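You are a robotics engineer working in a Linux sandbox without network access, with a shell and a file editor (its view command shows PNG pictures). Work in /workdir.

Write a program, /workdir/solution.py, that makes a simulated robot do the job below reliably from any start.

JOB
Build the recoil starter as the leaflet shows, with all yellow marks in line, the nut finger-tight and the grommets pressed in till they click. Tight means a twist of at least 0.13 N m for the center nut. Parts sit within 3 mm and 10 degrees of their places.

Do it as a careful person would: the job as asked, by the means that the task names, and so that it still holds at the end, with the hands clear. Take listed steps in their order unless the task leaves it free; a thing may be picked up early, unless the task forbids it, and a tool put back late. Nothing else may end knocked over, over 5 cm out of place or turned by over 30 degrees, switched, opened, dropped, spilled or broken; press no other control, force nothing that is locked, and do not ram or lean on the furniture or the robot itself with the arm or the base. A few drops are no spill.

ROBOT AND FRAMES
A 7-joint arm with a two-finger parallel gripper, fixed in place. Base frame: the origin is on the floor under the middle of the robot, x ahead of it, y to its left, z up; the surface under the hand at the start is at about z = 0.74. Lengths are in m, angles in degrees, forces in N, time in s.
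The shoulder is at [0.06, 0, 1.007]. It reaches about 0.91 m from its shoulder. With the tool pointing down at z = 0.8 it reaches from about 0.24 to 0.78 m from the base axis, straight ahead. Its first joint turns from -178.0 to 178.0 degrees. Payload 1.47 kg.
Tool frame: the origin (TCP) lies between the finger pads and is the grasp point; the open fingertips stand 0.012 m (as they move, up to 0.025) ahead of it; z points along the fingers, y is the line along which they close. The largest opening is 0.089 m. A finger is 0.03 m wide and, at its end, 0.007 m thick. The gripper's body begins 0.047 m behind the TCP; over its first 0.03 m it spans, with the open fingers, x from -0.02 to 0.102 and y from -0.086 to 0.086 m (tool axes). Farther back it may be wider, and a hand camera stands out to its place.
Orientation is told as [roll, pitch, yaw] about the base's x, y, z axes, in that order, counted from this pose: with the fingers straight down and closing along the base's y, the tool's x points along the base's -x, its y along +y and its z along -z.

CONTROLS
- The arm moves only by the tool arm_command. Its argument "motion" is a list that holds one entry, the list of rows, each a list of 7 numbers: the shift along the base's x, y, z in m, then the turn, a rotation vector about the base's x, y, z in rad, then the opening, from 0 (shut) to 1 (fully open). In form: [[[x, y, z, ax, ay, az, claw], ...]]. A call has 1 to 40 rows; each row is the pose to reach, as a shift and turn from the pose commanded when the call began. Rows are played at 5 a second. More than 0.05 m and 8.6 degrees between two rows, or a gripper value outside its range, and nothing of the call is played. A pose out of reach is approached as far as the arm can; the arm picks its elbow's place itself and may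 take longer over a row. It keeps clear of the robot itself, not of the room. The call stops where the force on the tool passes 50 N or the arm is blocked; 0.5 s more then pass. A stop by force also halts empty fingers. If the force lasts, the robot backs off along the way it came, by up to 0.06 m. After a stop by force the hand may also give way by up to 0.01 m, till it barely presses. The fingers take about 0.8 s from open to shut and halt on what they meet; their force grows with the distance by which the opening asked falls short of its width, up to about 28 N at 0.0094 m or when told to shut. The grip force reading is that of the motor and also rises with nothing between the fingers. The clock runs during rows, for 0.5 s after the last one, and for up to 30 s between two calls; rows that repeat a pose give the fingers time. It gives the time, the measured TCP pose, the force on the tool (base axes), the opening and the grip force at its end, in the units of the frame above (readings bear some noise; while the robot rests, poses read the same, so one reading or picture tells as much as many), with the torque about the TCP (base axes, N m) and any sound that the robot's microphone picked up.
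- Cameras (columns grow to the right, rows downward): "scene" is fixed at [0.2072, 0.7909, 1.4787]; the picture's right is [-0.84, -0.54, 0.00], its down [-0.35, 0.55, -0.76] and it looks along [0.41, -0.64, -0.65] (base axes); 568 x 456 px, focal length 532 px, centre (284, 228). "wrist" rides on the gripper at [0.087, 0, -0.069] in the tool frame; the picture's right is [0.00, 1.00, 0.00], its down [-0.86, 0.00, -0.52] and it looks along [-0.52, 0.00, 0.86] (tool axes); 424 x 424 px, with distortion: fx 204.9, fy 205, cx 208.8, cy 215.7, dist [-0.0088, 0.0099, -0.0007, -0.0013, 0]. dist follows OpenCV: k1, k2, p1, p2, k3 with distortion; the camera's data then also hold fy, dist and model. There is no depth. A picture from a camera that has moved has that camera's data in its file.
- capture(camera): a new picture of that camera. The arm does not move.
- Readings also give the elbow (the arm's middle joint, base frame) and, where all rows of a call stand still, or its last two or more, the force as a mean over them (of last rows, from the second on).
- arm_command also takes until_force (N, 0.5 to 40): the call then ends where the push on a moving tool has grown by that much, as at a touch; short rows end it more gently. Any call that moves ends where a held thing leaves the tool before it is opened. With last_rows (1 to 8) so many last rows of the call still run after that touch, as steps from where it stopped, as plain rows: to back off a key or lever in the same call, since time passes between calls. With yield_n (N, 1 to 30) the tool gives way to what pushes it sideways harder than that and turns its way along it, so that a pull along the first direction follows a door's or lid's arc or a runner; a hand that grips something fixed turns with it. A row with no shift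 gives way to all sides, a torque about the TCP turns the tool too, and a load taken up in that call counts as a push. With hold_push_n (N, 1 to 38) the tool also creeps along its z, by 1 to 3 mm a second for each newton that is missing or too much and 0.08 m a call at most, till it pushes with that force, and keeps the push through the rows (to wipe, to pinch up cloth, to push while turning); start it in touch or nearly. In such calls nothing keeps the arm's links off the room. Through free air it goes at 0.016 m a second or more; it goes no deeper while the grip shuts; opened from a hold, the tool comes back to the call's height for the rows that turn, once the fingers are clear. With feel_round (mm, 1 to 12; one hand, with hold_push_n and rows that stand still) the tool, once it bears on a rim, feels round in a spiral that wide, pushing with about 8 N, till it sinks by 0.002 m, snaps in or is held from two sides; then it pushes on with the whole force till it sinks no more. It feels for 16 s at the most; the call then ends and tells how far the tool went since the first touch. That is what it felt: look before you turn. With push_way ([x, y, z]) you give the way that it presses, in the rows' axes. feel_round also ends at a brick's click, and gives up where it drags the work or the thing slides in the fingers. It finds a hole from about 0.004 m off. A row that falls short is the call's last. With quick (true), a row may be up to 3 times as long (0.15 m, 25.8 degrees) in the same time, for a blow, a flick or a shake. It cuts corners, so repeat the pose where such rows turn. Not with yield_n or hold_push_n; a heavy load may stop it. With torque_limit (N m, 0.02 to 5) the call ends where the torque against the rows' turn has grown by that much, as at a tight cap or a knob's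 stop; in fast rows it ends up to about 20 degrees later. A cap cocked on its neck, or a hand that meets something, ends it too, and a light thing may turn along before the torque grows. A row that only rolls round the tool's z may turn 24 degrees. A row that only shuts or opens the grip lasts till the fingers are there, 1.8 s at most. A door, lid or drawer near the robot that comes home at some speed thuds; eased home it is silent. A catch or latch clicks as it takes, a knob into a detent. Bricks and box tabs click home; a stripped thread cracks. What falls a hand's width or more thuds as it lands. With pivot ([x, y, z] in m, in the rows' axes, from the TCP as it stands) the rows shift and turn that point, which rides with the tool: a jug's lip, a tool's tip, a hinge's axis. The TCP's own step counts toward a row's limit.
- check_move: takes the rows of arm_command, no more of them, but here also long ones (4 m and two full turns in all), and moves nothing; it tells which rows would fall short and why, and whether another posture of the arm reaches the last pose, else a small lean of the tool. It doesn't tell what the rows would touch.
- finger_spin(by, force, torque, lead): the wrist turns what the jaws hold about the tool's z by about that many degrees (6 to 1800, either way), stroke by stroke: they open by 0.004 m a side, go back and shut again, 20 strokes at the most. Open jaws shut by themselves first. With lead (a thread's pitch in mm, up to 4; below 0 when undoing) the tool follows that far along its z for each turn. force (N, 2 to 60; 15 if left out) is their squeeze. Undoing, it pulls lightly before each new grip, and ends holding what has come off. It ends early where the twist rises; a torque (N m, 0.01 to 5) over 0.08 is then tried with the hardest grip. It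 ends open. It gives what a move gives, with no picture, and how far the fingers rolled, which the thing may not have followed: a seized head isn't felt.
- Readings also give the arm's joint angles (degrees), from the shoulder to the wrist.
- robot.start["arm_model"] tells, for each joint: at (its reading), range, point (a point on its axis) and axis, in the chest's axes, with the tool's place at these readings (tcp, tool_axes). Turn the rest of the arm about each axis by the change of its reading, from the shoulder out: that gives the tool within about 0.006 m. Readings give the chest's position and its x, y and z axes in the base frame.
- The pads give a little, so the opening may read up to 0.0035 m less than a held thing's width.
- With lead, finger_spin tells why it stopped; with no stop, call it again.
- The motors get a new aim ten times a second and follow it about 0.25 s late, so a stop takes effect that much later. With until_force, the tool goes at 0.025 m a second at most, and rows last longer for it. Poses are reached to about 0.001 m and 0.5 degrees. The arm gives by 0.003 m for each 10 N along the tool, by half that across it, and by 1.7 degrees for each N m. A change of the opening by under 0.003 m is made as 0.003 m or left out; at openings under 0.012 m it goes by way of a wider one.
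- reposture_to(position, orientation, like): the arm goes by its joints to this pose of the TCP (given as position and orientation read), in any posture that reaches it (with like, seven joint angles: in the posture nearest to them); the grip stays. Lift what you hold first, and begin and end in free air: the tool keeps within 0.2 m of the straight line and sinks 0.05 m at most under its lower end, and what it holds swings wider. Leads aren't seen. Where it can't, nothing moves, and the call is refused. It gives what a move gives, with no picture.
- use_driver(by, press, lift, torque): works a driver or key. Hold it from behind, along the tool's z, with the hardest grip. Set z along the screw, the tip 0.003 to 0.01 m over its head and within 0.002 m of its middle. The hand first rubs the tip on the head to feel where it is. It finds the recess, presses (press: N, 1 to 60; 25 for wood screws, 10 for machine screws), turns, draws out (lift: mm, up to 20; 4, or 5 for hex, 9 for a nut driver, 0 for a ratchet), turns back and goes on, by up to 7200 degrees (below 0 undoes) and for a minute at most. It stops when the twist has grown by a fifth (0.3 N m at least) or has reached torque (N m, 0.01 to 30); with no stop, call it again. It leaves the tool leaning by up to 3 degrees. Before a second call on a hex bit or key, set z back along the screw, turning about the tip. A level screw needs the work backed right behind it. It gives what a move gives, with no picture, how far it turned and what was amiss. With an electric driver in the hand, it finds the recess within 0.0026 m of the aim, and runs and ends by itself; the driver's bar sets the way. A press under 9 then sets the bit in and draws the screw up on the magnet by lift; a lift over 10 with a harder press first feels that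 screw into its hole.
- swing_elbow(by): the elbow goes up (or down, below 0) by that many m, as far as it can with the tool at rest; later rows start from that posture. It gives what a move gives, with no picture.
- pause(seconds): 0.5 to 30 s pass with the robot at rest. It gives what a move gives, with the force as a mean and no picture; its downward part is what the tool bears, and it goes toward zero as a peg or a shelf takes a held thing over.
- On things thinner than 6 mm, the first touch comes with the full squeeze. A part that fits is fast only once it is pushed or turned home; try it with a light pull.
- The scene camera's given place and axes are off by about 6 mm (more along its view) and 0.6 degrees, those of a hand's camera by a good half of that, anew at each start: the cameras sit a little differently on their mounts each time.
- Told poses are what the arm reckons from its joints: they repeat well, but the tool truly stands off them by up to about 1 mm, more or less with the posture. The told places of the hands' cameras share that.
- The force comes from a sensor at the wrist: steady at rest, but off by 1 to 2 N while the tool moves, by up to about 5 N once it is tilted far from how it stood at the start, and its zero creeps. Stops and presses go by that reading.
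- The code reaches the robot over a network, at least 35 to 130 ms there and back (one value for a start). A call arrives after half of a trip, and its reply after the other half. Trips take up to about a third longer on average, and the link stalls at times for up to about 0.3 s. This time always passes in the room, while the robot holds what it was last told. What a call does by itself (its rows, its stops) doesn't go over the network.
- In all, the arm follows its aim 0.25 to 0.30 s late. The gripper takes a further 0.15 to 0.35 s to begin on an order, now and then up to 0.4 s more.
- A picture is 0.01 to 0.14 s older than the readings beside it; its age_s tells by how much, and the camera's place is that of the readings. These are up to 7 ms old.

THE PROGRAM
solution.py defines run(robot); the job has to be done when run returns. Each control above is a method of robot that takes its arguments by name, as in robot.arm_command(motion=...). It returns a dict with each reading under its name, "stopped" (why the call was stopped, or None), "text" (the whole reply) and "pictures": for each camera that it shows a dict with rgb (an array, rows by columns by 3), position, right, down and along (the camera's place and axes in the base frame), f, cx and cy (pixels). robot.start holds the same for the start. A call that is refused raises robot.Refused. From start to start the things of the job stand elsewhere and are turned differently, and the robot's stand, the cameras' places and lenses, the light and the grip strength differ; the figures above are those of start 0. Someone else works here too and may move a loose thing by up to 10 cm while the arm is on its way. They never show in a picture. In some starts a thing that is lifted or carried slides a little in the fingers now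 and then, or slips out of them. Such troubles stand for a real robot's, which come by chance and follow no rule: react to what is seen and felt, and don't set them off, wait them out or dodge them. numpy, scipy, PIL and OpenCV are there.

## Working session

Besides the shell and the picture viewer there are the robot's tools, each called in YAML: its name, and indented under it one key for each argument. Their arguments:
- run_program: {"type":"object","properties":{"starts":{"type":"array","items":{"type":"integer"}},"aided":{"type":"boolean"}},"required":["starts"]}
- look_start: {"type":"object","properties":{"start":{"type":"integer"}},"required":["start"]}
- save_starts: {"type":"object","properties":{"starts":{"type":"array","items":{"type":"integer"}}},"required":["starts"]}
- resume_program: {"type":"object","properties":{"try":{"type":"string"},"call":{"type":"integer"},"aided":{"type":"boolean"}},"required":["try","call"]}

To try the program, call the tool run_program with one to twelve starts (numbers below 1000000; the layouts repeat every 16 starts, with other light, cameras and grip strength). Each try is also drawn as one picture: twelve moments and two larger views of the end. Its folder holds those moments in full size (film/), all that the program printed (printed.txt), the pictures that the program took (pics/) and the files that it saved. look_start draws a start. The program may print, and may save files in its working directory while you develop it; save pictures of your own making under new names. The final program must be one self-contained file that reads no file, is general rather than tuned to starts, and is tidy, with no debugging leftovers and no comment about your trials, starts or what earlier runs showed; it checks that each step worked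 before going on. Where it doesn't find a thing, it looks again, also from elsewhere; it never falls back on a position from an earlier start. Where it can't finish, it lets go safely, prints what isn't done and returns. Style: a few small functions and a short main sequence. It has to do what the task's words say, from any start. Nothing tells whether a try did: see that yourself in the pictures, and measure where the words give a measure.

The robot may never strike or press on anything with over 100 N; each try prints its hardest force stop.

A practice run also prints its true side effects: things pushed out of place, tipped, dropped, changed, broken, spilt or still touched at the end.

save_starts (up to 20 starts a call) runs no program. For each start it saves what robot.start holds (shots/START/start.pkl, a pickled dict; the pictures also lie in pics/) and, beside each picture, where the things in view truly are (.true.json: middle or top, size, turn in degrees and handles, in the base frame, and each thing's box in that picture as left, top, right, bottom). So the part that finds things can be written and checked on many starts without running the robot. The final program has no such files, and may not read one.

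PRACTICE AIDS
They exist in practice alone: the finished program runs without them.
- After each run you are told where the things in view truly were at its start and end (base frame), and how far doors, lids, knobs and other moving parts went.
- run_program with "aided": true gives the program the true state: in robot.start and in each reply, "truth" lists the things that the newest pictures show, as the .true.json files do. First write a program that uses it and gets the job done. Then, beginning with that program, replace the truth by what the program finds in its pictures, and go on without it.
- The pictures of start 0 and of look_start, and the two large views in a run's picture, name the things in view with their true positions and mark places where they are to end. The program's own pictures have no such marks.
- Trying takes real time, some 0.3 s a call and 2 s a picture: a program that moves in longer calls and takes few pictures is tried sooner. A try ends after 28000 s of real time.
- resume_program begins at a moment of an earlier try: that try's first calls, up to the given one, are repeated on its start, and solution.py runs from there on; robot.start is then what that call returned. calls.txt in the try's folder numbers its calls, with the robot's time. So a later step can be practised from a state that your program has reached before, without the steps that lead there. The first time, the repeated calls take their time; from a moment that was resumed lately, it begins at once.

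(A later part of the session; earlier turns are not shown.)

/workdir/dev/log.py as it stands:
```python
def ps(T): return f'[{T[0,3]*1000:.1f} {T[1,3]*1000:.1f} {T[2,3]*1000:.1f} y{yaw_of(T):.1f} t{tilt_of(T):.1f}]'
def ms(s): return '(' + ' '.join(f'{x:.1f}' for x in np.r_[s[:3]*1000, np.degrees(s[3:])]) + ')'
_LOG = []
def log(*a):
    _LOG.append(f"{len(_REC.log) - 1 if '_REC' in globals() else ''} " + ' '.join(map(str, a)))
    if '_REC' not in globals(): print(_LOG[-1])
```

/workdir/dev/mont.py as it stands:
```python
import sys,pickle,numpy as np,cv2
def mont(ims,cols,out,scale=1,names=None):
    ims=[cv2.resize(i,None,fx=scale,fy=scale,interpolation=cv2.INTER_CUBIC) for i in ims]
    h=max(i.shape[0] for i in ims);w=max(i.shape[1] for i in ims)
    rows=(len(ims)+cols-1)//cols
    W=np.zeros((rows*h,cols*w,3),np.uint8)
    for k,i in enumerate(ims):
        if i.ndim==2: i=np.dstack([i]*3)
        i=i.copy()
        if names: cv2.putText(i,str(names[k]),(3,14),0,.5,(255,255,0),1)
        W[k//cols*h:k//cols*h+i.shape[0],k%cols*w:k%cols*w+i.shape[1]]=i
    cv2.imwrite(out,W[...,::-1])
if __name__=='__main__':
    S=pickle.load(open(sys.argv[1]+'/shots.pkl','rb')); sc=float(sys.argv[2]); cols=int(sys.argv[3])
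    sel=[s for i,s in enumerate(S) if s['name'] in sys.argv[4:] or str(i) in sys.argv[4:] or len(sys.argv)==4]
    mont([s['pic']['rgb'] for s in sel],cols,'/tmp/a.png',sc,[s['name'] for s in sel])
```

```bash
cd /workdir && cat dev/mk.sh && cat dev/p1_geom.py dev/p2_shapes.py dev/p3_view.py
```

```text
cd /workdir; cat dev/p[0-9]_*.py dev/log.py $1 dev/rec.py > solution.py; python3 -c "import solution"; wc -l solution.py
"""Build the recoil starter, guided by the wrist camera and the force sensor."""
from dataclasses import dataclass

import cv2
import numpy as np
from scipy.optimize import least_squares
from scipy.spatial.transform import Rotation

MM = 0.001
UP = np.array([0.0, 0.0, 1.0])


class Trouble(Exception):
    """A step that could not be done."""


# ---------------------------------------------------------------- frames

def turn(axis, degrees):
    return Rotation.from_euler(axis, degrees, degrees=True).as_matrix()


def frame(position, rotation=np.eye(3)):
    pose = np.eye(4)
    pose[:3, :3], pose[:3, 3] = rotation, position
    return pose


def level(position, yaw=0.0):
    return frame(position, turn("z", yaw))


def raised(pose, height):
    return frame(height * UP) @ pose


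def nudged(pose, step):
    """The pose shifted by step[:3] and turned about its own origin by step[3:]."""
    return frame(pose[:3, 3] + step[:3], Rotation.from_rotvec(step[3:]).as_matrix() @ pose[:3, :3])


def step_between(a, b):
    return np.r_[b[:3, 3] - a[:3, 3], Rotation.from_matrix(b[:3, :3] @ a[:3, :3].T).as_rotvec()]


def apply(pose, points):
    return points @ pose[:3, :3].T + pose[:3, 3]


def yaw_of(pose):
    return np.degrees(np.arctan2(pose[1, 0], pose[0, 0]))


def tilt_of(pose):
    return np.degrees(np.arccos(np.clip(pose[2, 2], -1, 1)))


def wrap(degrees):
    return (degrees + 180) % 360 - 180


def turned(pose, yaws):
    return [pose @ level([0, 0, 0], yaw) for yaw in yaws]


def square(radius, pitch=MM):
    """Level shifts that fill a square."""
    steps = np.arange(-round(radius / pitch), round(radius / pitch) + 1) * pitch
    return np.stack(np.meshgrid(steps, steps, 0), axis=-1).reshape(-1, 3)


def gap(a, b):
    """Level distance between two poses."""
    return np.linalg.norm(a[:2, 3] - b[:2, 3])


# ---------------------------------------------------------------- shapes of the parts
# A shape is a table of edge points: position (3), outward normal (3), the side from which the
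# edge shows, and the tone by which its inside differs from its outside. Sizes are given in mm,
# from the foot of a part's bore, with x toward its mark.

ALWAYS, FAR, NEAR = 0, 1, -1
ANY, LIGHT, DARK = (0, 0, 0), (0.6, 0.6, 0.6), (-0.6, -0.6, -0.6)
YELLOW, BLUE, SLOT = (0.4, 0.4, -0.8), (-0.7, 0, 0.7), (-1, 0, 0)


def edge(points, normals, z, tone, side):
    n = len(points)
    return np.c_[points * MM, np.full(n, z * MM), normals, np.zeros(n), np.full(n, side), np.tile(tone, (n, 1))]


def ring(radius, z, tone=ANY, side=ALWAYS, at=(0, 0), arc=(0, 360)):
    count = int(np.clip(radius * 4, 20, 90) * (arc[1] - arc[0]) / 360)
    angles = np.radians(np.linspace(*arc, count, endpoint=False))
    normals = np.c_[np.cos(angles), np.sin(angles)]
    return edge(at + radius * normals, normals, z, tone, side)


def path(corners, z, tone=ANY, side=ALWAYS, pitch=1.2):
    """Straight edges that run counterclockwise round the inside."""
    pieces = []
    for a, b in zip(np.array(corners[:-1], float), np.array(corners[1:], float)):
        length = np.linalg.norm(b - a)
        count = max(1, int((length - 1.5) / pitch))
        along = (b - a) / length
        points = (a + b) / 2 + np.outer(np.arange(count) - (count - 1) / 2, along) * pitch
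        pieces.append(edge(points, np.tile([along[1], -along[0]], (count, 1)), z, tone, side))
    return np.vstack(pieces)


def spun(shape, angles):
    return np.vstack([np.c_[shape[:, :3] @ turn("z", a).T, shape[:, 3:6] @ turn("z", a).T, shape[:, 6:]]
                      for a in angles])


FLOOR, RIM, STUD_TOP = 11 * MM, 24.8 * MM, 62 * MM
EAR_RADIUS, PIN_RADIUS = 92.4 * MM, 44 * MM
EAR_ANGLES, PIN_ANGLES = (60, 180, 300), (0, 120, 240)
SLOTS = spun(path([(47.3, -1.1), (68.2, -1.1), (68.2, 1.1), (47.3, 1.1), (47.3, -1.1)], 0, SLOT, pitch=6),
             range(6, 360, 12))
EAR_HOLES = spun(ring(5.1, 24.8, at=(92.4, 0)), EAR_ANGLES)
HEXAGON = [(9.8 * np.cos(a), 9.8 * np.sin(a)) for a in np.radians(range(0, 361, 60))]


# Colours are ranges of brightness, redness and blueness, as logarithms relative to the table top.
RED, AZURE = [(-2, 0.65, -0.45), (1, 3, 0.3)], [(-1.2, -2, 0.3), (1, -0.15, 2)]
GOLD, COPPER = [(-1.6, 0, -2.5), (0.7, 0.42, -0.58)], [(-1.3, 0.4, -1.2), (0.7, 0.85, -0.36)]
BLACK, CHARCOAL = [(-4, -0.3, -0.7), (-0.5, 0.45, 0.3)], [(-4, -0.2, -0.2), (-0.4, 0.15, 0.2)]
WHITE, STEEL = [(0.22, -0.15, -0.2), (2, 0.1, 0.1)], [(-0.1, -0.2, -0.16), (2, 0.12, 0.15)]
SHADE, MARK = [(-4, -3, -3), (-0.55, 3, 3)], [(-0.5, -0.1, -3), (1, 0.4, -0.8)]


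@dataclass(eq=False)
class Part:
    name: str
    shape: np.ndarray
    looks: list         # rings seen from above: inner and outer radius, colour, whether it has that colour
    height: float       # of its top face
    width: float = 0    # where it is held
    tips: float = 0     # height of the fingertips over its foot when it is held
    period: float = 0   # turn after which it looks the same; 0 for round parts


HOUSING = Part(
    "housing", np.vstack([SLOTS, EAR_HOLES, ring(75, 24.8, side=NEAR)]),
    [(12, 74, RED, True), (104, 120, RED, False)], 12 * MM)
CASSETTE = Part(
    "spring cassette", np.vstack([
        ring(28, 11.7, side=FAR), ring(25.4, 12.3, DARK), ring(10.5, 12.3, LIGHT), ring(8.4, 12.3),
        path([(29, -5), (37.5, -5), (37.5, 5), (29, 5)], 8, YELLOW, pitch=0.6)]),
    [(0, 23, CHARCOAL, True), (32, 40, CHARCOAL, False)], 12.3 * MM, 56 * MM, 2.5 * MM, 360)
PULLEY = Part(
    "rope pulley", np.vstack([
        ring(62.6, 13.4, LIGHT), ring(22.7, 24.3), ring(8.4, 24.4, DARK), ring(3.6, 24.4, DARK, at=(15.7, 0)),
        path([(53, -5.4), (61.8, 0), (53, 5.4), (53, -5.4)], 13.4, YELLOW, pitch=0.8)]),
    [(26, 54, WHITE, True), (0, 6, WHITE, False), (68, 76, WHITE, False)], 24.4 * MM, 45.4 * MM, 15.2 * MM, 360)
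PAWL = Part(
    "starter pawl", np.vstack([
        path([(5.7, -4.6), (23.3, -4.6), (29.4, -7.8), (28.2, -0.3), (23.1, 4.6), (5.7, 4.6)], 10.1, BLUE),
        ring(7.3, 10.1, BLUE, arc=(48, 320)), ring(3.15, 10.1, DARK)]),
    [(4, 6.5, AZURE, True), (0, 2, SHADE, True)], 10.1 * MM, 14.6 * MM, 4.5 * MM, 360)
SPRING = Part(
    "friction spring", np.vstack([ring(10.9, 8, DARK, FAR), ring(10.9, 0.8, DARK, NEAR)]),
    [(7.5, 10, BLACK, True), (0, 5.5, BLACK, False), (2.6, 4, WHITE, False), (13, 17, BLACK, False)],
    9 * MM, 22 * MM, 1.5 * MM)
RETAINER = Part(
    "pawl retainer", np.vstack([ring(43.9, 1.2), ring(14.5, 9.8), ring(4.3, 9.8, DARK)]),
    [(7, 41, GOLD, True), (47, 54, GOLD, False)], 10 * MM, 29 * MM, 3 * MM)
WASHER = Part(
    "copper washer", np.vstack([ring(11, 1.5, side=FAR), ring(11, 0, side=NEAR), ring(4.3, 1.5)]),
    [(5.5, 9.5, COPPER, True), (0, 2.5, COPPER, False), (13, 17, COPPER, False)], 1.6 * MM, 22 * MM, -1.5 * MM)
NUT = Part(
    "center nut", np.vstack([path(HEXAGON, 11.5), ring(4.3, 11.5, DARK)]),
    [(5.3, 7.5, STEEL, True), (0, 2.7, SHADE, True), (11.5, 15, WHITE, False)], 12 * MM, 17 * MM, 3 * MM, 60)
GROMMET = Part(
    "mounting grommet", np.vstack([
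        ring(9.45, 16.7, DARK, FAR), ring(9.45, 8.2, DARK, NEAR), ring(4.3, 18.4, LIGHT), ring(2.55, 18.4, DARK)]),
    [(5.5, 8, BLACK, True), (2.6, 4, STEEL, True), (12, 16, BLACK, False)], 18.4 * MM, 19 * MM, 10 * MM)


# ---------------------------------------------------------------- pictures

CAMERA = frame([0.087, 0, -0.069], turn("y", -31.18) @ turn("z", 90))
FLAT, UPRIGHT, ANY_WAY = (0, 1, 5), (0, 1, 2, 5), range(6)    # the directions in which a fit may move a pose


def reach_of_tips(width):
    """How far the fingertips stand ahead of the TCP at this opening."""
    return np.interp(width / MM, [18, 26, 35, 49, 62, 76, 89], [25.2, 25.1, 24.6, 23, 20.6, 17.1, 12.4]) * MM


class View:
    """A picture with the place that it was taken from."""

    def __init__(self, picture):
        self.image = picture["rgb"].astype(np.float32)
        self.focal = np.array([picture["f"], picture.get("fy", picture["f"])])
        self.centre = np.array([picture["cx"], picture["cy"]])
        self.dist = picture.get("dist", np.zeros(5))
        axes = np.column_stack([picture["right"], picture["down"], picture["along"]])
        self.camera = frame(picture["position"], Rotation.from_matrix(axes).as_matrix())
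        self.clear = np.pad(np.ones_like(self.image[6:, 6:, 0], np.uint8), 3)

    def mount(self, tool, mount, width):
        """Put the camera at its true place on the tool, and blank out the gripper."""
        self.tool, self.camera, self.width = tool, tool @ mount, width
        self.clear[3:-3, 3:-3] = 1
        pad = [(-0.7, -0.5), (8, -0.5), (-0.7, 40), (12, 30)]
        linkage = [(0, 35), (12, 28), (45, 45), (0, 55), (70, 62)]
        for outline in (pad, linkage):
            for side in (1, -1):
                corners = [(x, side * (width / 2 + y * MM), reach_of_tips(width) - z * MM)
                           for x in (-0.0155, 0.0155) for y, z in outline]
                pixels = self.project(apply(tool, np.array(corners)))
                cv2.fillConvexPoly(self.clear, cv2.convexHull(np.rint(pixels).astype(np.int32)), 0)
        self.clear[int(self.project(apply(tool, np.array([0.026, 0, -0.044])))[1]):] = 0
        return self

    def project(self, points, camera=None):
        camera = self.camera if camera is None else camera
        q = (points - camera[:3, 3]) @ camera[:3, :3]
        depth = np.maximum(q[..., 2], 1e-3)
        x, y = q[..., 0] / depth, q[..., 1] / depth
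        k1, k2, p1, p2 = self.dist[:4]
        r = x * x + y * y
        k = 1 + k1 * r + k2 * r * r
        bent = [x * k + 2 * p1 * x * y + p2 * (r + 2 * x * x), y * k + p1 * (r + 2 * y * y) + 2 * p2 * x * y]
        return self.centre + self.focal * np.stack(bent, -1)

    def sample(self, pixels, image=None, mode=cv2.INTER_CUBIC):
        pixels = np.atleast_2d(pixels).astype(np.float32)
        pixels = pixels[None] if pixels.ndim == 2 else pixels
        return cv2.remap(self.image if image is None else image, pixels, None, mode)

    def sees(self, pixels):
        return self.sample(pixels, self.clear, cv2.INTER_NEAREST).reshape(pixels.shape[:-1]) > 0

    def tints(self, pixels):
        """Brightness, redness and blueness relative to the table top, which is the commonest grey."""
        colours = self.image[self.clear > 0]
        table = np.median(colours[colours.min(axis=1) >= 0.65 * colours.max(axis=1)], axis=0)
        logs = np.log((self.sample(pixels).clip(0) + 8) / (table + 8))
        return np.dstack([logs.mean(axis=2), logs[..., 0] - logs[..., 1], logs[..., 2] - logs[..., 1]])

    def ground(self, z):
        """A square grid of points at height z that spans the picture, and the grid's pitch."""
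        distance = (z - self.camera[2, 3]) / self.camera[2, 2]
        middle, pitch = self.camera[:3, 3] + distance * self.camera[:3, 2], 0.75 * distance / self.focal[0]
        return middle + square(320 * pitch, pitch).reshape(641, 641, 3), pitch


def shown_edges(shape, pose, view):
    """The shape's edge points that the view shows, with their pixels and their normals there."""
    points, normals = apply(pose, shape[:, :3]), shape[:, 3:6] @ pose[:3, :3].T
    away = np.sum((points - view.camera[:3, 3]) * normals, axis=1)
    pixels = view.project(points)
    along = view.project(points + 0.1 * MM * np.cross(pose[:3, 2], normals)) - pixels
    across = np.c_[-along[:, 1], along[:, 0]] / np.linalg.norm(along, axis=1, keepdims=True)
    keep = (shape[:, 6] * away >= 0) & view.sees(pixels) & view.sees(pixels + across) & view.sees(pixels - across)
    return shape[keep], pixels[keep], across[keep]


def trace(shape, pose, view, span):
    """Find each shown edge point in the picture, within span pixels of where it should be."""
    shape, pixels, across = shown_edges(shape, pose, view)
    if len(shape) == 0:
        return shape[:, :3], pixels, across, np.zeros(0)
    offsets = np.arange(-span - 0.75, span + 0.76, 0.25)
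    lines = pixels[:, None] + offsets[:, None] * across[:, None]
    sideways = 0.6 * across[:, None, ::-1] * [1, -1]
    profiles = sum(view.sample(lines + k * sideways) for k in (-1, 0, 1)) / 3
    drops, offsets = profiles[:, :-4] - profiles[:, 4:], offsets[2:-2]
    tones = shape[:, None, 7:]
    strength = np.where(tones.any(axis=2), np.sum(drops * tones, axis=2), np.linalg.norm(drops, axis=2))
    before, middle, after = strength[:, :-2], strength[:, 1:-1], strength[:, 2:]
    peaks = middle * (middle > before) * (middle >= after) * np.exp(-(offsets[1:-1] / span) ** 2)
    best = (np.arange(len(shape)), peaks.argmax(axis=1))
    a, b, c = before[best], middle[best], after[best]
    found = offsets[1:-1][best[1]] + 0.125 * (a - c) / np.minimum(a - 2 * b + c, -1e-6)
    weight = np.clip((b - 3) / 12, 0, 1) * (peaks[best] > 0)
    return shape[:, :3], pixels + np.clip(found, -span, span)[:, None] * across, across, weight


def misses(traced, pose, view, camera=None):
    points, pixels, across, _ = traced
    return np.sum((view.project(apply(pose, points), camera) - pixels) * across, axis=1)


def fit(shape, pose, views, free, spans=(3, 2, 1.5, 1.5)):
    """Move the pose, in its free directions, till the shape's edges lie on those in the pictures.
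    Returns the pose and the share of the edge points that agree with it."""
    unit = np.eye(6)[list(free)] * np.r_[[MM] * 3, [np.radians(2)] * 3]
    for span in spans:
        traces = [trace(shape, pose, view, span) for view in views]
        weight = np.concatenate([t[3] for t in traces])
        if np.count_nonzero(weight) < 12:
            return pose, 0.0

        def errors(x):
            moved = nudged(pose, x @ unit)
            return np.concatenate([misses(t, moved, v) for t, v in zip(traces, views)])

        x = np.zeros(len(unit))
        miss = errors(x)
        slope = np.column_stack([(errors(0.01 * e) - miss) / 0.01 for e in np.eye(len(unit))])
        for _ in range(8):
            trust = weight / (1 + ((miss + slope @ x) / (0.2 * span)) ** 2)
            x = np.linalg.solve(slope.T * trust @ slope + 0.02 * np.eye(len(x)), -slope.T * trust @ miss)
        pose = nudged(pose, x @ unit)
    return pose, float(np.mean(weight * (np.abs(miss + slope @ x) < 0.6)))


def match(shape, poses, shifts, view):
    """Among the poses, each with each of the shifts, the one whose edges suit the picture best."""
    smooth = cv2.GaussianBlur(view.image, (0, 0), 0.8)
    slopes = [cv2.Sobel(smooth, cv2.CV_32F, *d, scale=-0.125) for d in ((1, 0), (0, 1))]
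    best, found = -1.0, poses[0]
    for pose in poses:
        shown, _, across = shown_edges(shape, pose, view)
        if len(shown) < 12:
            continue
        pixels = view.project(apply(pose, shown[:, :3]) + shifts[:, None])
        drops = sum(view.sample(pixels, s, cv2.INTER_LINEAR) * across[:, k, None] for k, s in enumerate(slopes))
        tones = shown[:, 7:]
        strength = np.where(tones.any(axis=1), np.sum(drops * tones, axis=2), np.linalg.norm(drops, axis=2))
        scores = np.mean(np.tanh(strength / 15), axis=1)
        if scores.max() > best:
            best, found = scores.max(), frame(shifts[scores.argmax()]) @ pose
    return found


def likeness(tints, colour):
    low, high = np.float32(colour)
    return np.clip(np.minimum(tints - low, high - tints) / np.float32([0.3, 0.1, 0.1]) + 0.5, 0, 1).min(axis=2)


def ring_scores(looks, view, z):
    """How well the colours round each point of a grid at height z suit the looks."""
    grid, pitch = view.ground(z)
    pixels = view.project(grid)
    tints, seen = view.tints(pixels), view.sees(pixels).astype(np.float32)
    scores = np.ones_like(seen)
    for inner, outer, colour, wanted in looks:
        size = int(outer * MM / pitch) + 1
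        radius = np.hypot(*np.mgrid[-size:size + 1, -size:size + 1])
        band = np.clip(np.minimum(radius - (inner * MM / pitch or -1), outer * MM / pitch - radius) + 0.5, 0, 1)
        band = np.float32(band / band.sum())
        suits = likeness(tints, colour) if wanted else 1 - likeness(tints, colour)
        scores *= cv2.filter2D(suits * seen, -1, band) / np.maximum(cv2.filter2D(seen, -1, band), 0.7)
    return scores, grid


def spots(part, view, z):
    """Where the picture has the colours of a part that stands at height z, as scores and positions."""
    scores, grid = ring_scores(part.looks, view, z + part.height)
    found = []
    while scores.max() > 0.35 and len(found) < 7:
        point = grid.reshape(-1, 3)[scores.argmax()]
        found.append((float(scores.max()), point - part.height * UP))
        scores[np.linalg.norm(grid - point, axis=2) < 1.5 * max(part.looks[0][1], 8) * MM] = 0
    return found
```

```bash
cd /workdir && cat dev/p4_hand.py dev/p5_find.py
```

```text
# ---------------------------------------------------------------- the arm

SHOULDER = np.array([0.06, 0, 1.007])
DOWN = np.diag([-1.0, 1.0, -1.0])
WIDEST = 0.0888
LOOKING_DOWN = 31


def pointing(yaw, tilt=0.0):
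    """The tool's axes with the camera standing out toward yaw and the fingers leaning that way."""
    return turn("z", yaw) @ turn("y", -tilt) @ turn("x", 180)


def bearing(position):
    return np.degrees(np.arctan2(position[1] - SHOULDER[1], position[0] - SHOULDER[0]))


def reachable(pose, stretch=0.638):
    axis = pose[:3, 2]
    wrist = pose[:3, 3] - 0.247 * axis - SHOULDER
    aside = np.linalg.norm(np.cross(wrist, axis)) - 0.076
    return np.hypot(wrist @ axis, aside) < stretch and abs(wrap(yaw_of(pose) - bearing(pose[:3, 3]))) < 155


def between(a, b, step):
    """Poses from a to b, with the wrist turning the way that keeps it off its stop."""
    yaws = [bearing(p[:3, 3]) + wrap(yaw_of(p) - bearing(p[:3, 3])) for p in (a, b)]
    leans = [turn("z", -yaw) @ p[:3, :3] for yaw, p in zip(yaws, (a, b))]
    lean = Rotation.from_matrix(leans[1] @ leans[0].T).as_rotvec()
    shift, swing = b[:3, 3] - a[:3, 3], yaws[1] - yaws[0]
    count = max(1, np.linalg.norm(shift) / step, np.hypot(swing, np.degrees(np.linalg.norm(lean))) / 7.5)
    return [frame(a[:3, 3] + k * shift,
                  turn("z", yaws[0] + k * swing) @ Rotation.from_rotvec(k * lean).as_matrix() @ leans[0])
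            for k in np.linspace(0, 1, int(np.ceil(count)) + 1)[1:]]


def viewpoint(target, distance, yaw, tilt):
    """The tool's pose from which the camera has the target in its middle."""
    camera = frame([0, 0, 0], pointing(yaw, tilt)) @ CAMERA
    return frame(target - distance * camera[:3, 2] - camera[:3, 3], pointing(yaw, tilt))


def overhead(target, distance=0.2):
    """The viewpoint that looks most nearly straight down on the target, or None if it is too far."""
    poses = (viewpoint(target, distance, bearing(target), tilt) for tilt in range(LOOKING_DOWN, 54, 2))
    return next((pose for pose in poses if reachable(pose) and reachable(raised(pose, 0.03))), None)


class Hand:
    """Moves the tool to poses in the base frame and takes pictures from it."""

    def __init__(self, robot):
        self.robot, self.claw, self.mount = robot, 1.0, CAMERA
        self.note(robot.start)

    def note(self, reply):
        self.reply, self.width = reply, reply["grip_width"]
        self.aim = self.pose = frame(reply["position"], turn("xyz", reply["orientation"]) @ DOWN)
        return reply

    def play(self, poses, **options):
        """Pass through the poses. Tells whether the last one was reached."""
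        rows = [[*map(float, step_between(self.aim, pose)), self.claw] for pose in poses]
        reply = self.note(self.robot.arm_command(motion=[rows], **options))
        error = step_between(poses[-1], self.pose)
        arrived = not reply["stopped"] and np.linalg.norm(error[:3]) < 2.5 * MM and np.linalg.norm(error[3:]) < 0.03
        if arrived and "hold_push_n" not in options:
            self.aim = nudged(poses[-1], 0.25 * error)
        return arrived

    def move(self, *goals, step=0.035, **options):
        """Go through the goals in straight lines. Tells whether the last one was reached."""
        poses = [self.aim]
        for goal in goals:
            poses += between(poses[-1], goal, step)
        poses = poses[1:] + [poses[-1]] * 2
        while poses:
            turns = np.cumsum([np.linalg.norm(step_between(a, b)[3:]) for a, b in zip([self.aim] + poses, poses)])
            count = min(40, int(np.sum(turns < 2.9)))
            if not self.play(poses[:count], **options):
                return False
            poses = poses[count:]
        return True

    def go(self, *goals, **options):
        """A move through free air, which has to arrive."""
        if not self.move(*goals, **options):
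            raise Trouble(self.reply["stopped"] or "the arm fell short of its goal")

    def travel(self, goal, height, step=0.035):
        """Go up to the height, across, and down to the goal."""
        self.go(*[raised(p, height - p[2, 3]) for p in (self.aim, goal) if p[2, 3] < height - MM], goal, step=step)

    def feel(self, goal, force=5):
        """Go slowly toward the goal till something is touched. Tells whether the way was free."""
        return self.move(goal, step=0.005, until_force=force)

    def open_to(self, width):
        self.claw = float(np.clip(width / WIDEST, 0, 1))
        self.play([self.aim] * 3)

    def crooked(self):
        angles = self.reply["joint angles"]
        return abs(angles[2]) > 35 or abs(angles[4]) > 60

    def reposture(self, position):
        """Point down at the position with the elbow up and the wrist in the middle of its range."""
        side = bearing(position)
        self.note(self.robot.reposture_to(position=position.tolist(), orientation=[0, 0, wrap(side + 180)],
                                          like=[side, 30, 0, 95, 0, 65, 0]))

    def look(self):
        view = View(self.robot.capture(camera="wrist")["pictures"]["wrist"])
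        return view.mount(frame(self.pose[:3, 3], view.camera[:3, :3] @ CAMERA[:3, :3].T), self.mount, self.width)


# ---------------------------------------------------------------- finding things

TABLE = 0.74
CLEAR = TABLE + FLOOR + STUD_TOP + 0.037    # height of the TCP at which the empty hand passes over everything
HIGH = CLEAR + 0.07


def sweep(hand, side, again=0):
    """Pictures of the table from above, round the bearing side; from other places each time again."""
    offsets, radius = [((22, 0, -24), 0.56), ((-40, -12, 12, 40), 0.5), ((60, 30, 5, -25, -60), 0.58)][again % 3]
    hand.claw = 1.0
    for offset in offsets:
        point = SHOULDER * [1, 1, 0] + turn("z", side + offset) @ [radius, 0, TABLE]
        hand.travel(viewpoint(point, 0.31, side + offset, LOOKING_DOWN + 3), CLEAR, step=0.045)
        yield hand.look()


def spot_housing(hand):
    """The rough middle of the housing, from the scene camera or else from a search with the hand."""
    def candidates(view):
        return [spot for spot in spots(HOUSING, view, TABLE + FLOOR) if spot[0] > 0.5 and overhead(spot[1]) is not None]

    found = candidates(View(hand.robot.start["pictures"]["scene"]))
    hand.reposture(max(found, key=lambda spot: spot[0])[1] * [1, 1, 0] + HIGH * UP if found else hand.pose[:3, 3])
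    if not found:
        found = [spot for again in (0, 2) for view in sweep(hand, 0, again) for spot in candidates(view)]
    if not found:
        raise Trouble("the housing was not found")
    return max(found, key=lambda spot: spot[0])[1]


def sight_housing(view):
    """The housing's pose in a picture from above, with x toward its yellow marks."""
    found = spots(HOUSING, view, TABLE + FLOOR)
    if not found:
        raise Trouble("the housing was not found from above")
    middle = found[0][1]
    grid, _ = view.ground(middle[2])
    marks = likeness(view.tints(view.project(grid)), MARK) * (np.linalg.norm(grid - middle, axis=2) < 0.088)
    toward = np.tensordot(marks, grid - middle, 2)
    guess = level(middle, np.degrees(np.arctan2(toward[1], toward[0])))
    fits = [fit(HOUSING.shape, match(HOUSING.shape, turned(raised(guess, dz), range(-12, 13, 2)),
                                     square(0.009, 1.5 * MM), view), [view], UPRIGHT)
            for dz in np.arange(-28, 29, 8) * MM]
    return max(fits, key=lambda found: found[1])[0]


def calibrate(hand, middle):
    """Look at the housing from all round, to learn both its pose and the camera's place on the hand."""
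    target, side = middle + RIM * UP, bearing(middle)
    hand.go(overhead(target, 0.24))
    view = hand.look()
    housing = sight_housing(view)
    along = view.camera[:3, 2] * (middle[2] - housing[2, 3]) / view.camera[2, 2]
    hand.mount, housing = np.linalg.inv(view.tool) @ frame(along) @ view.camera, frame(along) @ housing
    views = [view.mount(view.tool, hand.mount, view.width)]
    for yaw, tilt, distance in [(0, 55, 0.2), (-45, 20, 0.19), (-100, 0, 0.18), (0, 0, 0.18), (100, 0, 0.18),
                                (45, 20, 0.19)]:
        hand.go(viewpoint(housing[:3, 3] + RIM * UP, distance, side + yaw, tilt))
        views.append(hand.look())
    fits = [fit(HOUSING.shape, match(HOUSING.shape, turned(housing, (-2, 0, 2)), square(0.012), view), [view], UPRIGHT)
            for view in views]
    traces = [(trace(HOUSING.shape, pose, view, 1.5), view) for view, (pose, share) in zip(views, fits) if share > 0.6]
    if len(traces) < 5:
        raise Trouble("the housing could not be measured")

    def solution(x):
        return hand.mount @ nudged(np.eye(4), x[:6]), nudged(housing, np.r_[x[6:9], 0, 0, x[9]])

    def errors(x):
        mount, pose = solution(x)
        return np.concatenate([misses(t, pose, view, view.tool @ mount) * t[3] for t, view in traces])

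    hand.mount, housing = solution(least_squares(errors, np.zeros(10), loss="cauchy", f_scale=0.4, x_scale=MM).x)
    log('cal', [round(f[1], 2) for f in fits], ms(step_between(CAMERA, hand.mount)), ps(housing))
    return housing


def sightings(part, view):
    """The parts of this kind that a picture from above shows, as scores and poses."""
    found = []
    for score, position in spots(part, view, TABLE + 5 * MM):
        pose = match(part.shape, [level(position)], square(0.007), view)
        if part.period:
            pose = match(part.shape, turned(pose, range(0, part.period, 3)), square(MM), view)
        pose, share = fit(part.shape, pose, [view], UPRIGHT)
        if -0.025 < pose[2, 3] - position[2] < 0.05:
            found.append((score * share, pose))
    return found


def triangulate(part, pose, above, aslant):
    """The part's pose from a picture from above, where it was seen at pose, and from a slanting one."""
    ray = above.camera[:3, 3] - pose[:3, 3]
    shifts = np.concatenate([square(MM) + k * MM * ray / ray[2] for k in range(-20, 21)])
    pose, share = fit(part.shape, match(part.shape, [pose], shifts, aslant), [above, aslant], UPRIGHT)
    leans = [nudged(pose, np.r_[0, 0, 0, turn("z", yaw)[0] * 0.35]) for yaw in range(0, 360, 60)]
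    leaning, better = max((fit(part.shape, p, [above, aslant], ANY_WAY) for p in [pose] + leans), key=lambda f: f[1])
    log('  tri', ps(pose), round(share, 2), 'lean', ps(leaning), round(better, 2))
    if tilt_of(leaning) > 8 and better > share + 0.1:
        pose = leaning
    if min(fit(part.shape, pose, [view], FLAT, (1.5,))[1] for view in (above, aslant)) < 0.4 or pose[2, 3] < TABLE - 4 * MM:
        raise Trouble(f"the {part.name} is not where it was seen")
    return pose


class Bench:
    """What is known of the table: the housing, the parts built into it, and pictures of the rest."""

    def __init__(self, hand):
        self.hand, self.built = hand, []
        self.housing = calibrate(hand, spot_housing(hand))
        self.survey(0)

    def survey(self, again):
        self.straighten()
        self.views, self.visited = list(sweep(self.hand, bearing(self.housing[:3, 3]), again)), []

    def straighten(self):
        """Undo the drift of the arm's posture, high over the housing."""
        if self.hand.crooked():
            position = self.housing[:3, 3] * [1, 1, 0] + HIGH * UP
            self.hand.travel(frame(position, pointing(bearing(position))), CLEAR)
            self.hand.reposture(position)

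    def loose(self, part, view, least):
        """The sightings of this kind of part that score well enough, are in reach and are not built in."""
        return [(score, pose) for score, pose in sightings(part, view)
                if score > least and overhead(pose[:3, 3]) is not None
                and all(gap(pose, place) > 6 * MM for kind, place in self.built if kind is part)]

    def inspect(self, part, guess):
        """Look down on the guess, and follow the part if it lies aside. Gives its pose and the picture."""
        self.hand.claw = 1.0
        for _ in range(3):
            self.hand.travel(overhead(guess[:3, 3] * [1, 1, 0] + (TABLE + 0.015) * UP), CLEAR, step=0.045)
            view = self.hand.look()
            found = self.loose(part, view, 0.3)
            log('  seen', part.name, [(round(s, 2), ps(p)) for s, p in found])
            if not found:
                return None
            pose = max(found, key=lambda seen: seen[0] - 2 * gap(seen[1], guess))[1]
            if gap(pose, guess) < 0.03:
                return pose, view
            guess = pose
        return None

    def find(self, part, hint=None):
        """A loose part of this kind, looked for at the hint, then where the surveys show one."""
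        found = hint is not None and self.inspect(part, hint)
        for again in range(4):
            if again and not found:
                self.survey(again - 1)
            seen = [] if found else [seen for view in self.views for seen in self.loose(part, view, 0.15)]
            for _, guess in sorted(seen, key=lambda seen: -seen[0]):
                if not found and all(gap(guess, place) > 0.025 for kind, place in self.visited if kind is part):
                    found = self.inspect(part, guess)
                    self.visited.append((part, found[0] if found else guess))
            if found:
                return found
        raise Trouble(f"no loose {part.name} was found")
```

```bash
cd /workdir && cat dev/p6_steps.py dev/log.py dev/rec.py dev/common.py
```

```text
# ---------------------------------------------------------------- taking a part

PLAY = 5 * MM       # room between each open finger and the part
HOVER = 0.03


@dataclass
class Seat:
    pose: np.ndarray
    entry: float                # height over the seat at which the part meets its post, pin or hole
    slack: float = 2.5 * MM     # height over the seat from which it may be let go


def grip_pose(part, pose, yaw, tilt):
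    """Where the tool holds the part. The fingers keep to the free, low side of a part that leans."""
    axes = pointing(yaw, tilt)
    lead = min(1, tilt / 12) * 11 * MM * np.cos(np.radians(tilt))
    tips = pose[:3, 3] + turn("z", yaw) @ [lead, 0, part.tips + 15 * MM * np.sin(np.radians(tilt))]
    if tilt_of(pose) > 8:
        tips += 8 * MM * np.r_[pose[:2, 2], 0] / np.linalg.norm(pose[:2, 2])
    tips[2] = max(tips[2], TABLE + 0.5 * MM)
    return frame(tips - reach_of_tips(part.width) * axes[:, 2], axes)


def clutter(part, pose, view, yaws):
    """For each yaw of the tool, how much the picture shows where the fingers would go."""
    grey = cv2.GaussianBlur(np.log(view.image.mean(axis=2) + 8), (0, 0), 0.8)
    edges = np.hypot(cv2.Sobel(grey, -1, 1, 0), cv2.Sobel(grey, -1, 0, 1)) / 8
    points = np.array([(x * MM, side * (part.width / 2 + y * MM), part.tips)
                       for x in range(-15, 16) for y in range(3, 14) for side in (1, -1)])
    return [np.sqrt(np.mean(view.sample(view.project(apply(level(pose[:3, 3], yaw), points)), edges) ** 2))
            for yaw in yaws]


def seated_tool(part, held, seat):
    """The tool's pose that puts the held part in its seat, or None if the arm can't do that."""
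    side = bearing(seat.pose[:3, 3])
    tools = [pose @ np.linalg.inv(held) for pose in turned(seat.pose, [0] if part.period == 360 else range(0, 360, 5))]
    tools = [tool for tool in tools if reachable(tool) and reachable(raised(tool, 0.07))]
    return min(tools, key=lambda tool: abs(wrap(yaw_of(tool) - side)), default=None)


def plan_grip(part, pose, view, seat, failed):
    """The yaw and tilt of the best grip that reaches both the part and its seat."""
    side = bearing(pose[:3, 3])
    if tilt_of(pose) > 8:
        yaws = np.degrees(np.arctan2(pose[1, 2], pose[0, 2])) + np.array([0, 180])
    elif part in (PAWL, NUT):
        yaws = yaw_of(pose) + np.arange(0, 360, 180 if part is PAWL else 60)
    elif part is CASSETTE:
        yaws = yaw_of(pose) + np.array([180, 0])
    else:
        yaws = side + np.arange(-90, 91, 10)
    plans = []
    for yaw, mess in zip(yaws, clutter(part, pose, view, yaws)):
        for tilt in range(46):
            tool = grip_pose(part, pose, yaw, tilt)
            if reachable(tool) and reachable(raised(tool, 0.1)):
                if seated_tool(part, np.linalg.inv(tool) @ pose, seat) is not None:
                    repeats = sum(np.cos(np.radians(yaw - other)) ** 4 for other in failed)
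                    plans.append((mess + 0.002 * tilt + 0.00004 * abs(wrap(yaw - side)) + 0.05 * repeats, yaw, tilt))
                break
    if not plans:
        raise Trouble(f"the {part.name} can't be gripped as it lies")
    return min(plans)[1:]


def holds(hand, part):
    return -3 * MM < hand.width - part.width < 2 * MM


def pick(hand, part, pose, above, seat, failed):
    """Grip the part that was seen from above at pose. Gives its pose in the tool's frame."""
    yaw, tilt = plan_grip(part, pose, above, seat, failed)
    hand.claw = (part.width + 2 * PLAY) / WIDEST
    hand.travel(raised(grip_pose(part, raised(pose, max(0, TABLE - pose[2, 3])), yaw, tilt), HOVER), CLEAR - 0.02)
    pose = triangulate(part, pose, above, hand.look())
    yaw, tilt = plan_grip(part, pose, above, seat, failed)
    grip = grip_pose(part, pose, yaw, tilt)
    hand.go(raised(grip, HOVER - 5 * MM), step=0.01)
    failed.append(yaw)
    if not hand.feel(grip) and hand.pose[2, 3] - grip[2, 3] > 2.5 * MM:
        raise Trouble(f"something is in the way of the fingers at the {part.name}")
    hand.open_to(part.width - 12 * MM)
    view = hand.look()
    before = pose
    pose, share = fit(part.shape, match(part.shape, [pose], square(0.003, 0.5 * MM), view), [view], FLAT)
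    log('  grip', f'yaw {yaw:.0f} tilt {tilt} w {hand.width}', ms(step_between(grip, hand.pose)), 'moved', ms(step_between(before, pose)), round(share, 2))
    if not holds(hand, part) or share < 0.3:
        raise Trouble(f"the {part.name} was missed")
    failed.pop()
    return np.linalg.inv(view.tool) @ pose


# ---------------------------------------------------------------- fitting a part

def regard(hand, part, held):
    """The part's pose in the tool's frame, measured anew in case it has slid in the fingers."""
    view = hand.look()
    pose = view.tool @ held
    steady, share = fit(part.shape, pose, [view], FLAT)
    shifts = np.concatenate([square(MM) + dz * MM * UP for dz in range(-10, 4)])
    guess = match(part.shape, turned(pose, range(-8, 9, 2) if part.period else [0]), shifts, view)
    slid, better = fit(part.shape, guess, [view], UPRIGHT)
    free, best = fit(part.shape, slid, [view], ANY_WAY)
    log('  hand', hand.width, ms(step_between(pose, steady)), round(share, 2), ms(step_between(pose, slid)), round(better, 2), ms(step_between(pose, free)), round(best, 2))
    if not holds(hand, part) or max(share, better) < 0.3:
        raise Trouble(f"the {part.name} does not sit right in the fingers")
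    moved = better > share + 0.15 or gap(steady, pose) > 0.8 * MM
    return np.linalg.inv(view.tool) @ (slid if moved else steady)


def height_over(hand, held, seat):
    return (hand.pose @ held)[2, 3] - seat.pose[2, 3]


def carry(hand, part, held, seat):
    """Lift the part and bring it over its seat."""
    hand.go(raised(hand.aim, 0.015), step=0.005)
    tool = seated_tool(part, held, seat)
    if tool is None:
        raise Trouble(f"the {part.name} can't be brought to its seat as it is held")
    hand.travel(raised(tool, seat.entry + 0.012), tool[2, 3] - seat.pose[2, 3] + CLEAR - 0.022, step=0.025)


def lower(hand, part, held, seat):
    """Let the part down into its seat, feeling for it where it catches. Gives its pose in the tool's frame."""
    for twist in (0, 0, 3, -3):
        held = regard(hand, part, held)
        yaw = yaw_of(seat.pose) + twist if part.period == 360 else yaw_of(hand.pose @ held)
        tool = level(seat.pose[:3, 3], yaw) @ np.linalg.inv(held)
        hand.go(raised(tool, seat.entry + 4 * MM), step=0.01)
        hand.feel(raised(tool, -3 * MM))
        log('  down', ms(step_between(tool, hand.pose)), hand.width, hand.reply['ft_force'], hand.reply.get('heard'))
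        if part is GROMMET or height_over(hand, held, seat) > max(seat.slack, seat.entry - 3.5 * MM):
            hand.play([hand.aim] * 5, hold_push_n=25 if part is GROMMET else 8, feel_round=4, push_way=[0, 0, -1])
            log('  felt', ms(step_between(tool, hand.pose)), hand.width, hand.reply.get('heard'), hand.reply['stopped'][17:60] if hand.reply['stopped'] else None)
        if not holds(hand, part):
            raise Trouble(f"the {part.name} left the fingers")
        if height_over(hand, held, seat) < seat.slack and (part is not GROMMET or hand.reply.get("heard")):
            return held
        hand.go(raised(hand.aim, seat.entry + 8 * MM - height_over(hand, held, seat)), step=0.005)
    raise Trouble(f"the {part.name} does not go into its seat")


def tighten(hand, held, seat):
    """Spin the nut down till it is tight."""
    for _ in range(7):
        reply = hand.note(hand.robot.finger_spin(by=1800, force=15, torque=0.2, lead=1.25))
        log('  spin', round(1000 * height_over(hand, held, seat), 1), reply.get('fingers rolled'), reply['stopped'], reply.get('heard'))
        if reply["stopped"]:
            break
    if "torque asked" not in str(reply["stopped"]) or height_over(hand, held, seat) > 2.5 * MM:
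        raise Trouble("the center nut did not come tight")


def release(hand, part):
    hand.open_to(part.width + 2 * PLAY - 2 * MM)
    hand.go(raised(hand.aim, HOVER), step=0.01)


def check(hand, bench, part, seat):
    """Make sure from two sides that the part sits in its seat. Gives its pose."""
    aslant = hand.look()
    hand.claw = 1.0
    hand.travel(raised(overhead(seat.pose[:3, 3] * [1, 1, 0] + (TABLE + 0.025) * UP), 0.01), CLEAR)
    above = hand.look()
    pose = match(part.shape, turned(seat.pose, range(0, 60, 4) if part is NUT else [0]), square(0.002), above)
    pose, share = fit(part.shape, pose, [above, aslant], UPRIGHT)
    error = step_between(seat.pose, pose)
    log('  check', ms(error), round(share, 2))
    if share < 0.4 or np.linalg.norm(error[:3]) > 3 * MM or (part.period == 360 and abs(error[5]) > np.radians(7)):
        raise Trouble(f"the {part.name} is not in its seat")
    bench.built.append((part, pose))
    return pose


def let_go(hand, part, source):
    """Open the hand; a part that is still held is first set down where it was taken."""
    hand.open_to(hand.claw * WIDEST)
    if source is not None and holds(hand, part):
        hand.travel(raised(source, 0.015), max(source[2, 3] + 0.09, CLEAR), step=0.025)
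        hand.feel(source)
    if hand.claw < 1:
        release(hand, part)


def install(hand, bench, part, seat):
    """Find a part and build it in, starting afresh after each mishap. Gives its pose."""
    hint, failed = None, []
    for _ in range(6):
        log('==', part.name, hand.reply['time_s'], np.round(hand.reply['joint angles']).astype(int).tolist())
        source = None
        try:
            bench.straighten()
            hint, above = bench.find(part, hint)
            held = pick(hand, part, hint, above, seat, failed)
            source = hand.aim
            carry(hand, part, held, seat)
            held = lower(hand, part, held, seat)
            source = None
            if part is NUT:
                tighten(hand, held, seat)
            release(hand, part)
            return check(hand, bench, part, seat)
        except Trouble as trouble:
            log('!!', trouble, ps(hand.pose), hand.width, hand.reply.get('heard'))
            print(f"{part.name}: {trouble}")
            let_go(hand, part, source)
    raise Trouble(f"the {part.name} could not be fitted")


# ---------------------------------------------------------------- the job

def build(hand):
    bench = Bench(hand)

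    def on_post(height, slack=2.5 * MM):
        return Seat(raised(bench.housing, height), STUD_TOP - height, slack)

    install(hand, bench, CASSETTE, on_post(0))
    pulley = install(hand, bench, PULLEY, on_post(12.3 * MM))
    for pin in turned(raised(pulley, 13 * MM), PIN_ANGLES):
        install(hand, bench, PAWL, Seat(pin @ level([PIN_RADIUS, 0, 0], 90), 9 * MM))
    install(hand, bench, SPRING, on_post(36.5 * MM))
    install(hand, bench, RETAINER, on_post(39.3 * MM))
    install(hand, bench, WASHER, on_post(49.2 * MM, 8 * MM))
    install(hand, bench, NUT, on_post(51 * MM, 9 * MM))
    for ear in turned(raised(bench.housing, RIM - 7.5 * MM), EAR_ANGLES):
        install(hand, bench, GROMMET, Seat(ear @ level([EAR_RADIUS, 0, 0]), 8 * MM))


def run(robot):
    hand = Hand(robot)
    try:
        build(hand)
        print("The recoil starter is built.")
    except (Trouble, robot.Refused) as trouble:
        print(f"Not done: {trouble}.")
    hand.move(raised(hand.aim, max(0, HIGH - hand.aim[2, 3])))
def ps(T): return f'[{T[0,3]*1000:.1f} {T[1,3]*1000:.1f} {T[2,3]*1000:.1f} y{yaw_of(T):.1f} t{tilt_of(T):.1f}]'
def ms(s): return '(' + ' '.join(f'{x:.1f}' for x in np.r_[s[:3]*1000, np.degrees(s[3:])]) + ')'
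_LOG = []
def log(*a):
    _LOG.append(f"{len(_REC.log) - 1 if '_REC' in globals() else ''} " + ' '.join(map(str, a)))
    if '_REC' not in globals(): print(_LOG[-1])


import pickle as _pickle, traceback as _tb
class _Rec:
    def __init__(s, robot):
        s._r = robot; s.start = robot.start; s.Refused = robot.Refused; s.log = [('start', {}, dict(robot.start))]
    def __getattr__(s, name):
        def call(**kw):
            rep = getattr(s._r, name)(**kw); keep = dict(rep)
            if name == 'capture':
                keep['pictures'] = {c: {**{k: v for k, v in p.items() if k != 'rgb'}, 'png': cv2.imencode('.png', p['rgb'])[1]} for c, p in rep['pictures'].items()}
            else: keep.pop('pictures', None)
            s.log.append((name, kw, keep)); return rep
        return call
_run = run
_init = Hand.__init__
def _hinit(s, robot):
    _init(s, robot); globals()['_HAND'] = s
Hand.__init__ = _hinit
def run(robot):
    r = _Rec(robot); globals()['_REC'] = r
    try: _run(r)
    except Exception: log('CRASH', _tb.format_exc()); raise
    finally:
        r.log[0][1]['mount'] = _HAND.mount
        _pickle.dump(r.log, open('log.pkl', 'wb')); open('notes.txt', 'w').write('\n'.join(_LOG) + '\n')
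import pickle,glob,sys
for f in sorted(glob.glob('/workdir/dev/p[0-9]_*.py'))+['/workdir/dev/log.py']: exec(compile(open(f).read(),f,'exec'))
sys.path.insert(0,'/workdir/dev')
from mont import mont
def overlay(v,shape,pose,half=40,k=6,gain=1.3):
    c=v.project(pose[:3,3]); x0,y0=np.round(c-half).astype(int)
    im=cv2.getRectSubPix(v.image*np.where(v.clear,1,.6)[...,None].astype(np.float32),(2*half,2*half),(x0+half-.5,y0+half-.5))
    im=np.clip(cv2.resize(im,None,fx=k,fy=k,interpolation=cv2.INTER_CUBIC)*gain,0,255).astype(np.uint8)
    if shape is not None:
        t=trace(shape,pose,v,1.5); ok=(t[3]>.3)&(abs(misses(t,pose,v))<.6)
        for q,o in zip((v.project(apply(pose,t[0]))-[x0,y0]+.5)*k,ok): cv2.circle(im,(int(q[0]),int(q[1])),1,(0,255,0) if o else (255,0,255),-1)
    return im
def load(path,mount=None):
    """log and {call number: view}"""
    L=pickle.load(open(path+'/log.pkl','rb')); out={}
    if mount is None: mount=L[0][1].get('mount',CAMERA)
    for i,(n,k,r) in enumerate(L):
        if r.get('position') is not None: w=r['grip_width']; pos=r['position']
        if n=='capture' and k['camera']=='wrist':
            p=r['pictures']['wrist']
            if 'rgb' not in p: p['rgb']=cv2.imdecode(p['png'],1)
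            v=View(p); out[i]=v.mount(frame(pos,v.camera[:3,:3]@CAMERA[:3,:3].T),mount,w)
    return L,out
def things(r):
    T=r['truth']; return T['things'] if isinstance(T,dict) else T
def u8(im): return np.clip(im,0,255).astype(np.uint8)
PARTS=[CASSETTE,PULLEY,PAWL,SPRING,RETAINER,WASHER,NUT,GROMMET]
def true_pose(t):
    part=[p for p in PARTS if p.name==t['name']][0]
    yaw=t['yaw']+(90 if part is PAWL else -90); p=np.array([*t['centre'][:2],t['foot_top_z'][0]])
    if t['tilt']>5: p[2]=t['centre'][2]
    off={CASSETTE.name:-.0045,PAWL.name:-.011}.get(part.name,0)
    return part,level(p+turn('z',yaw)@[off,0,0],yaw)
```

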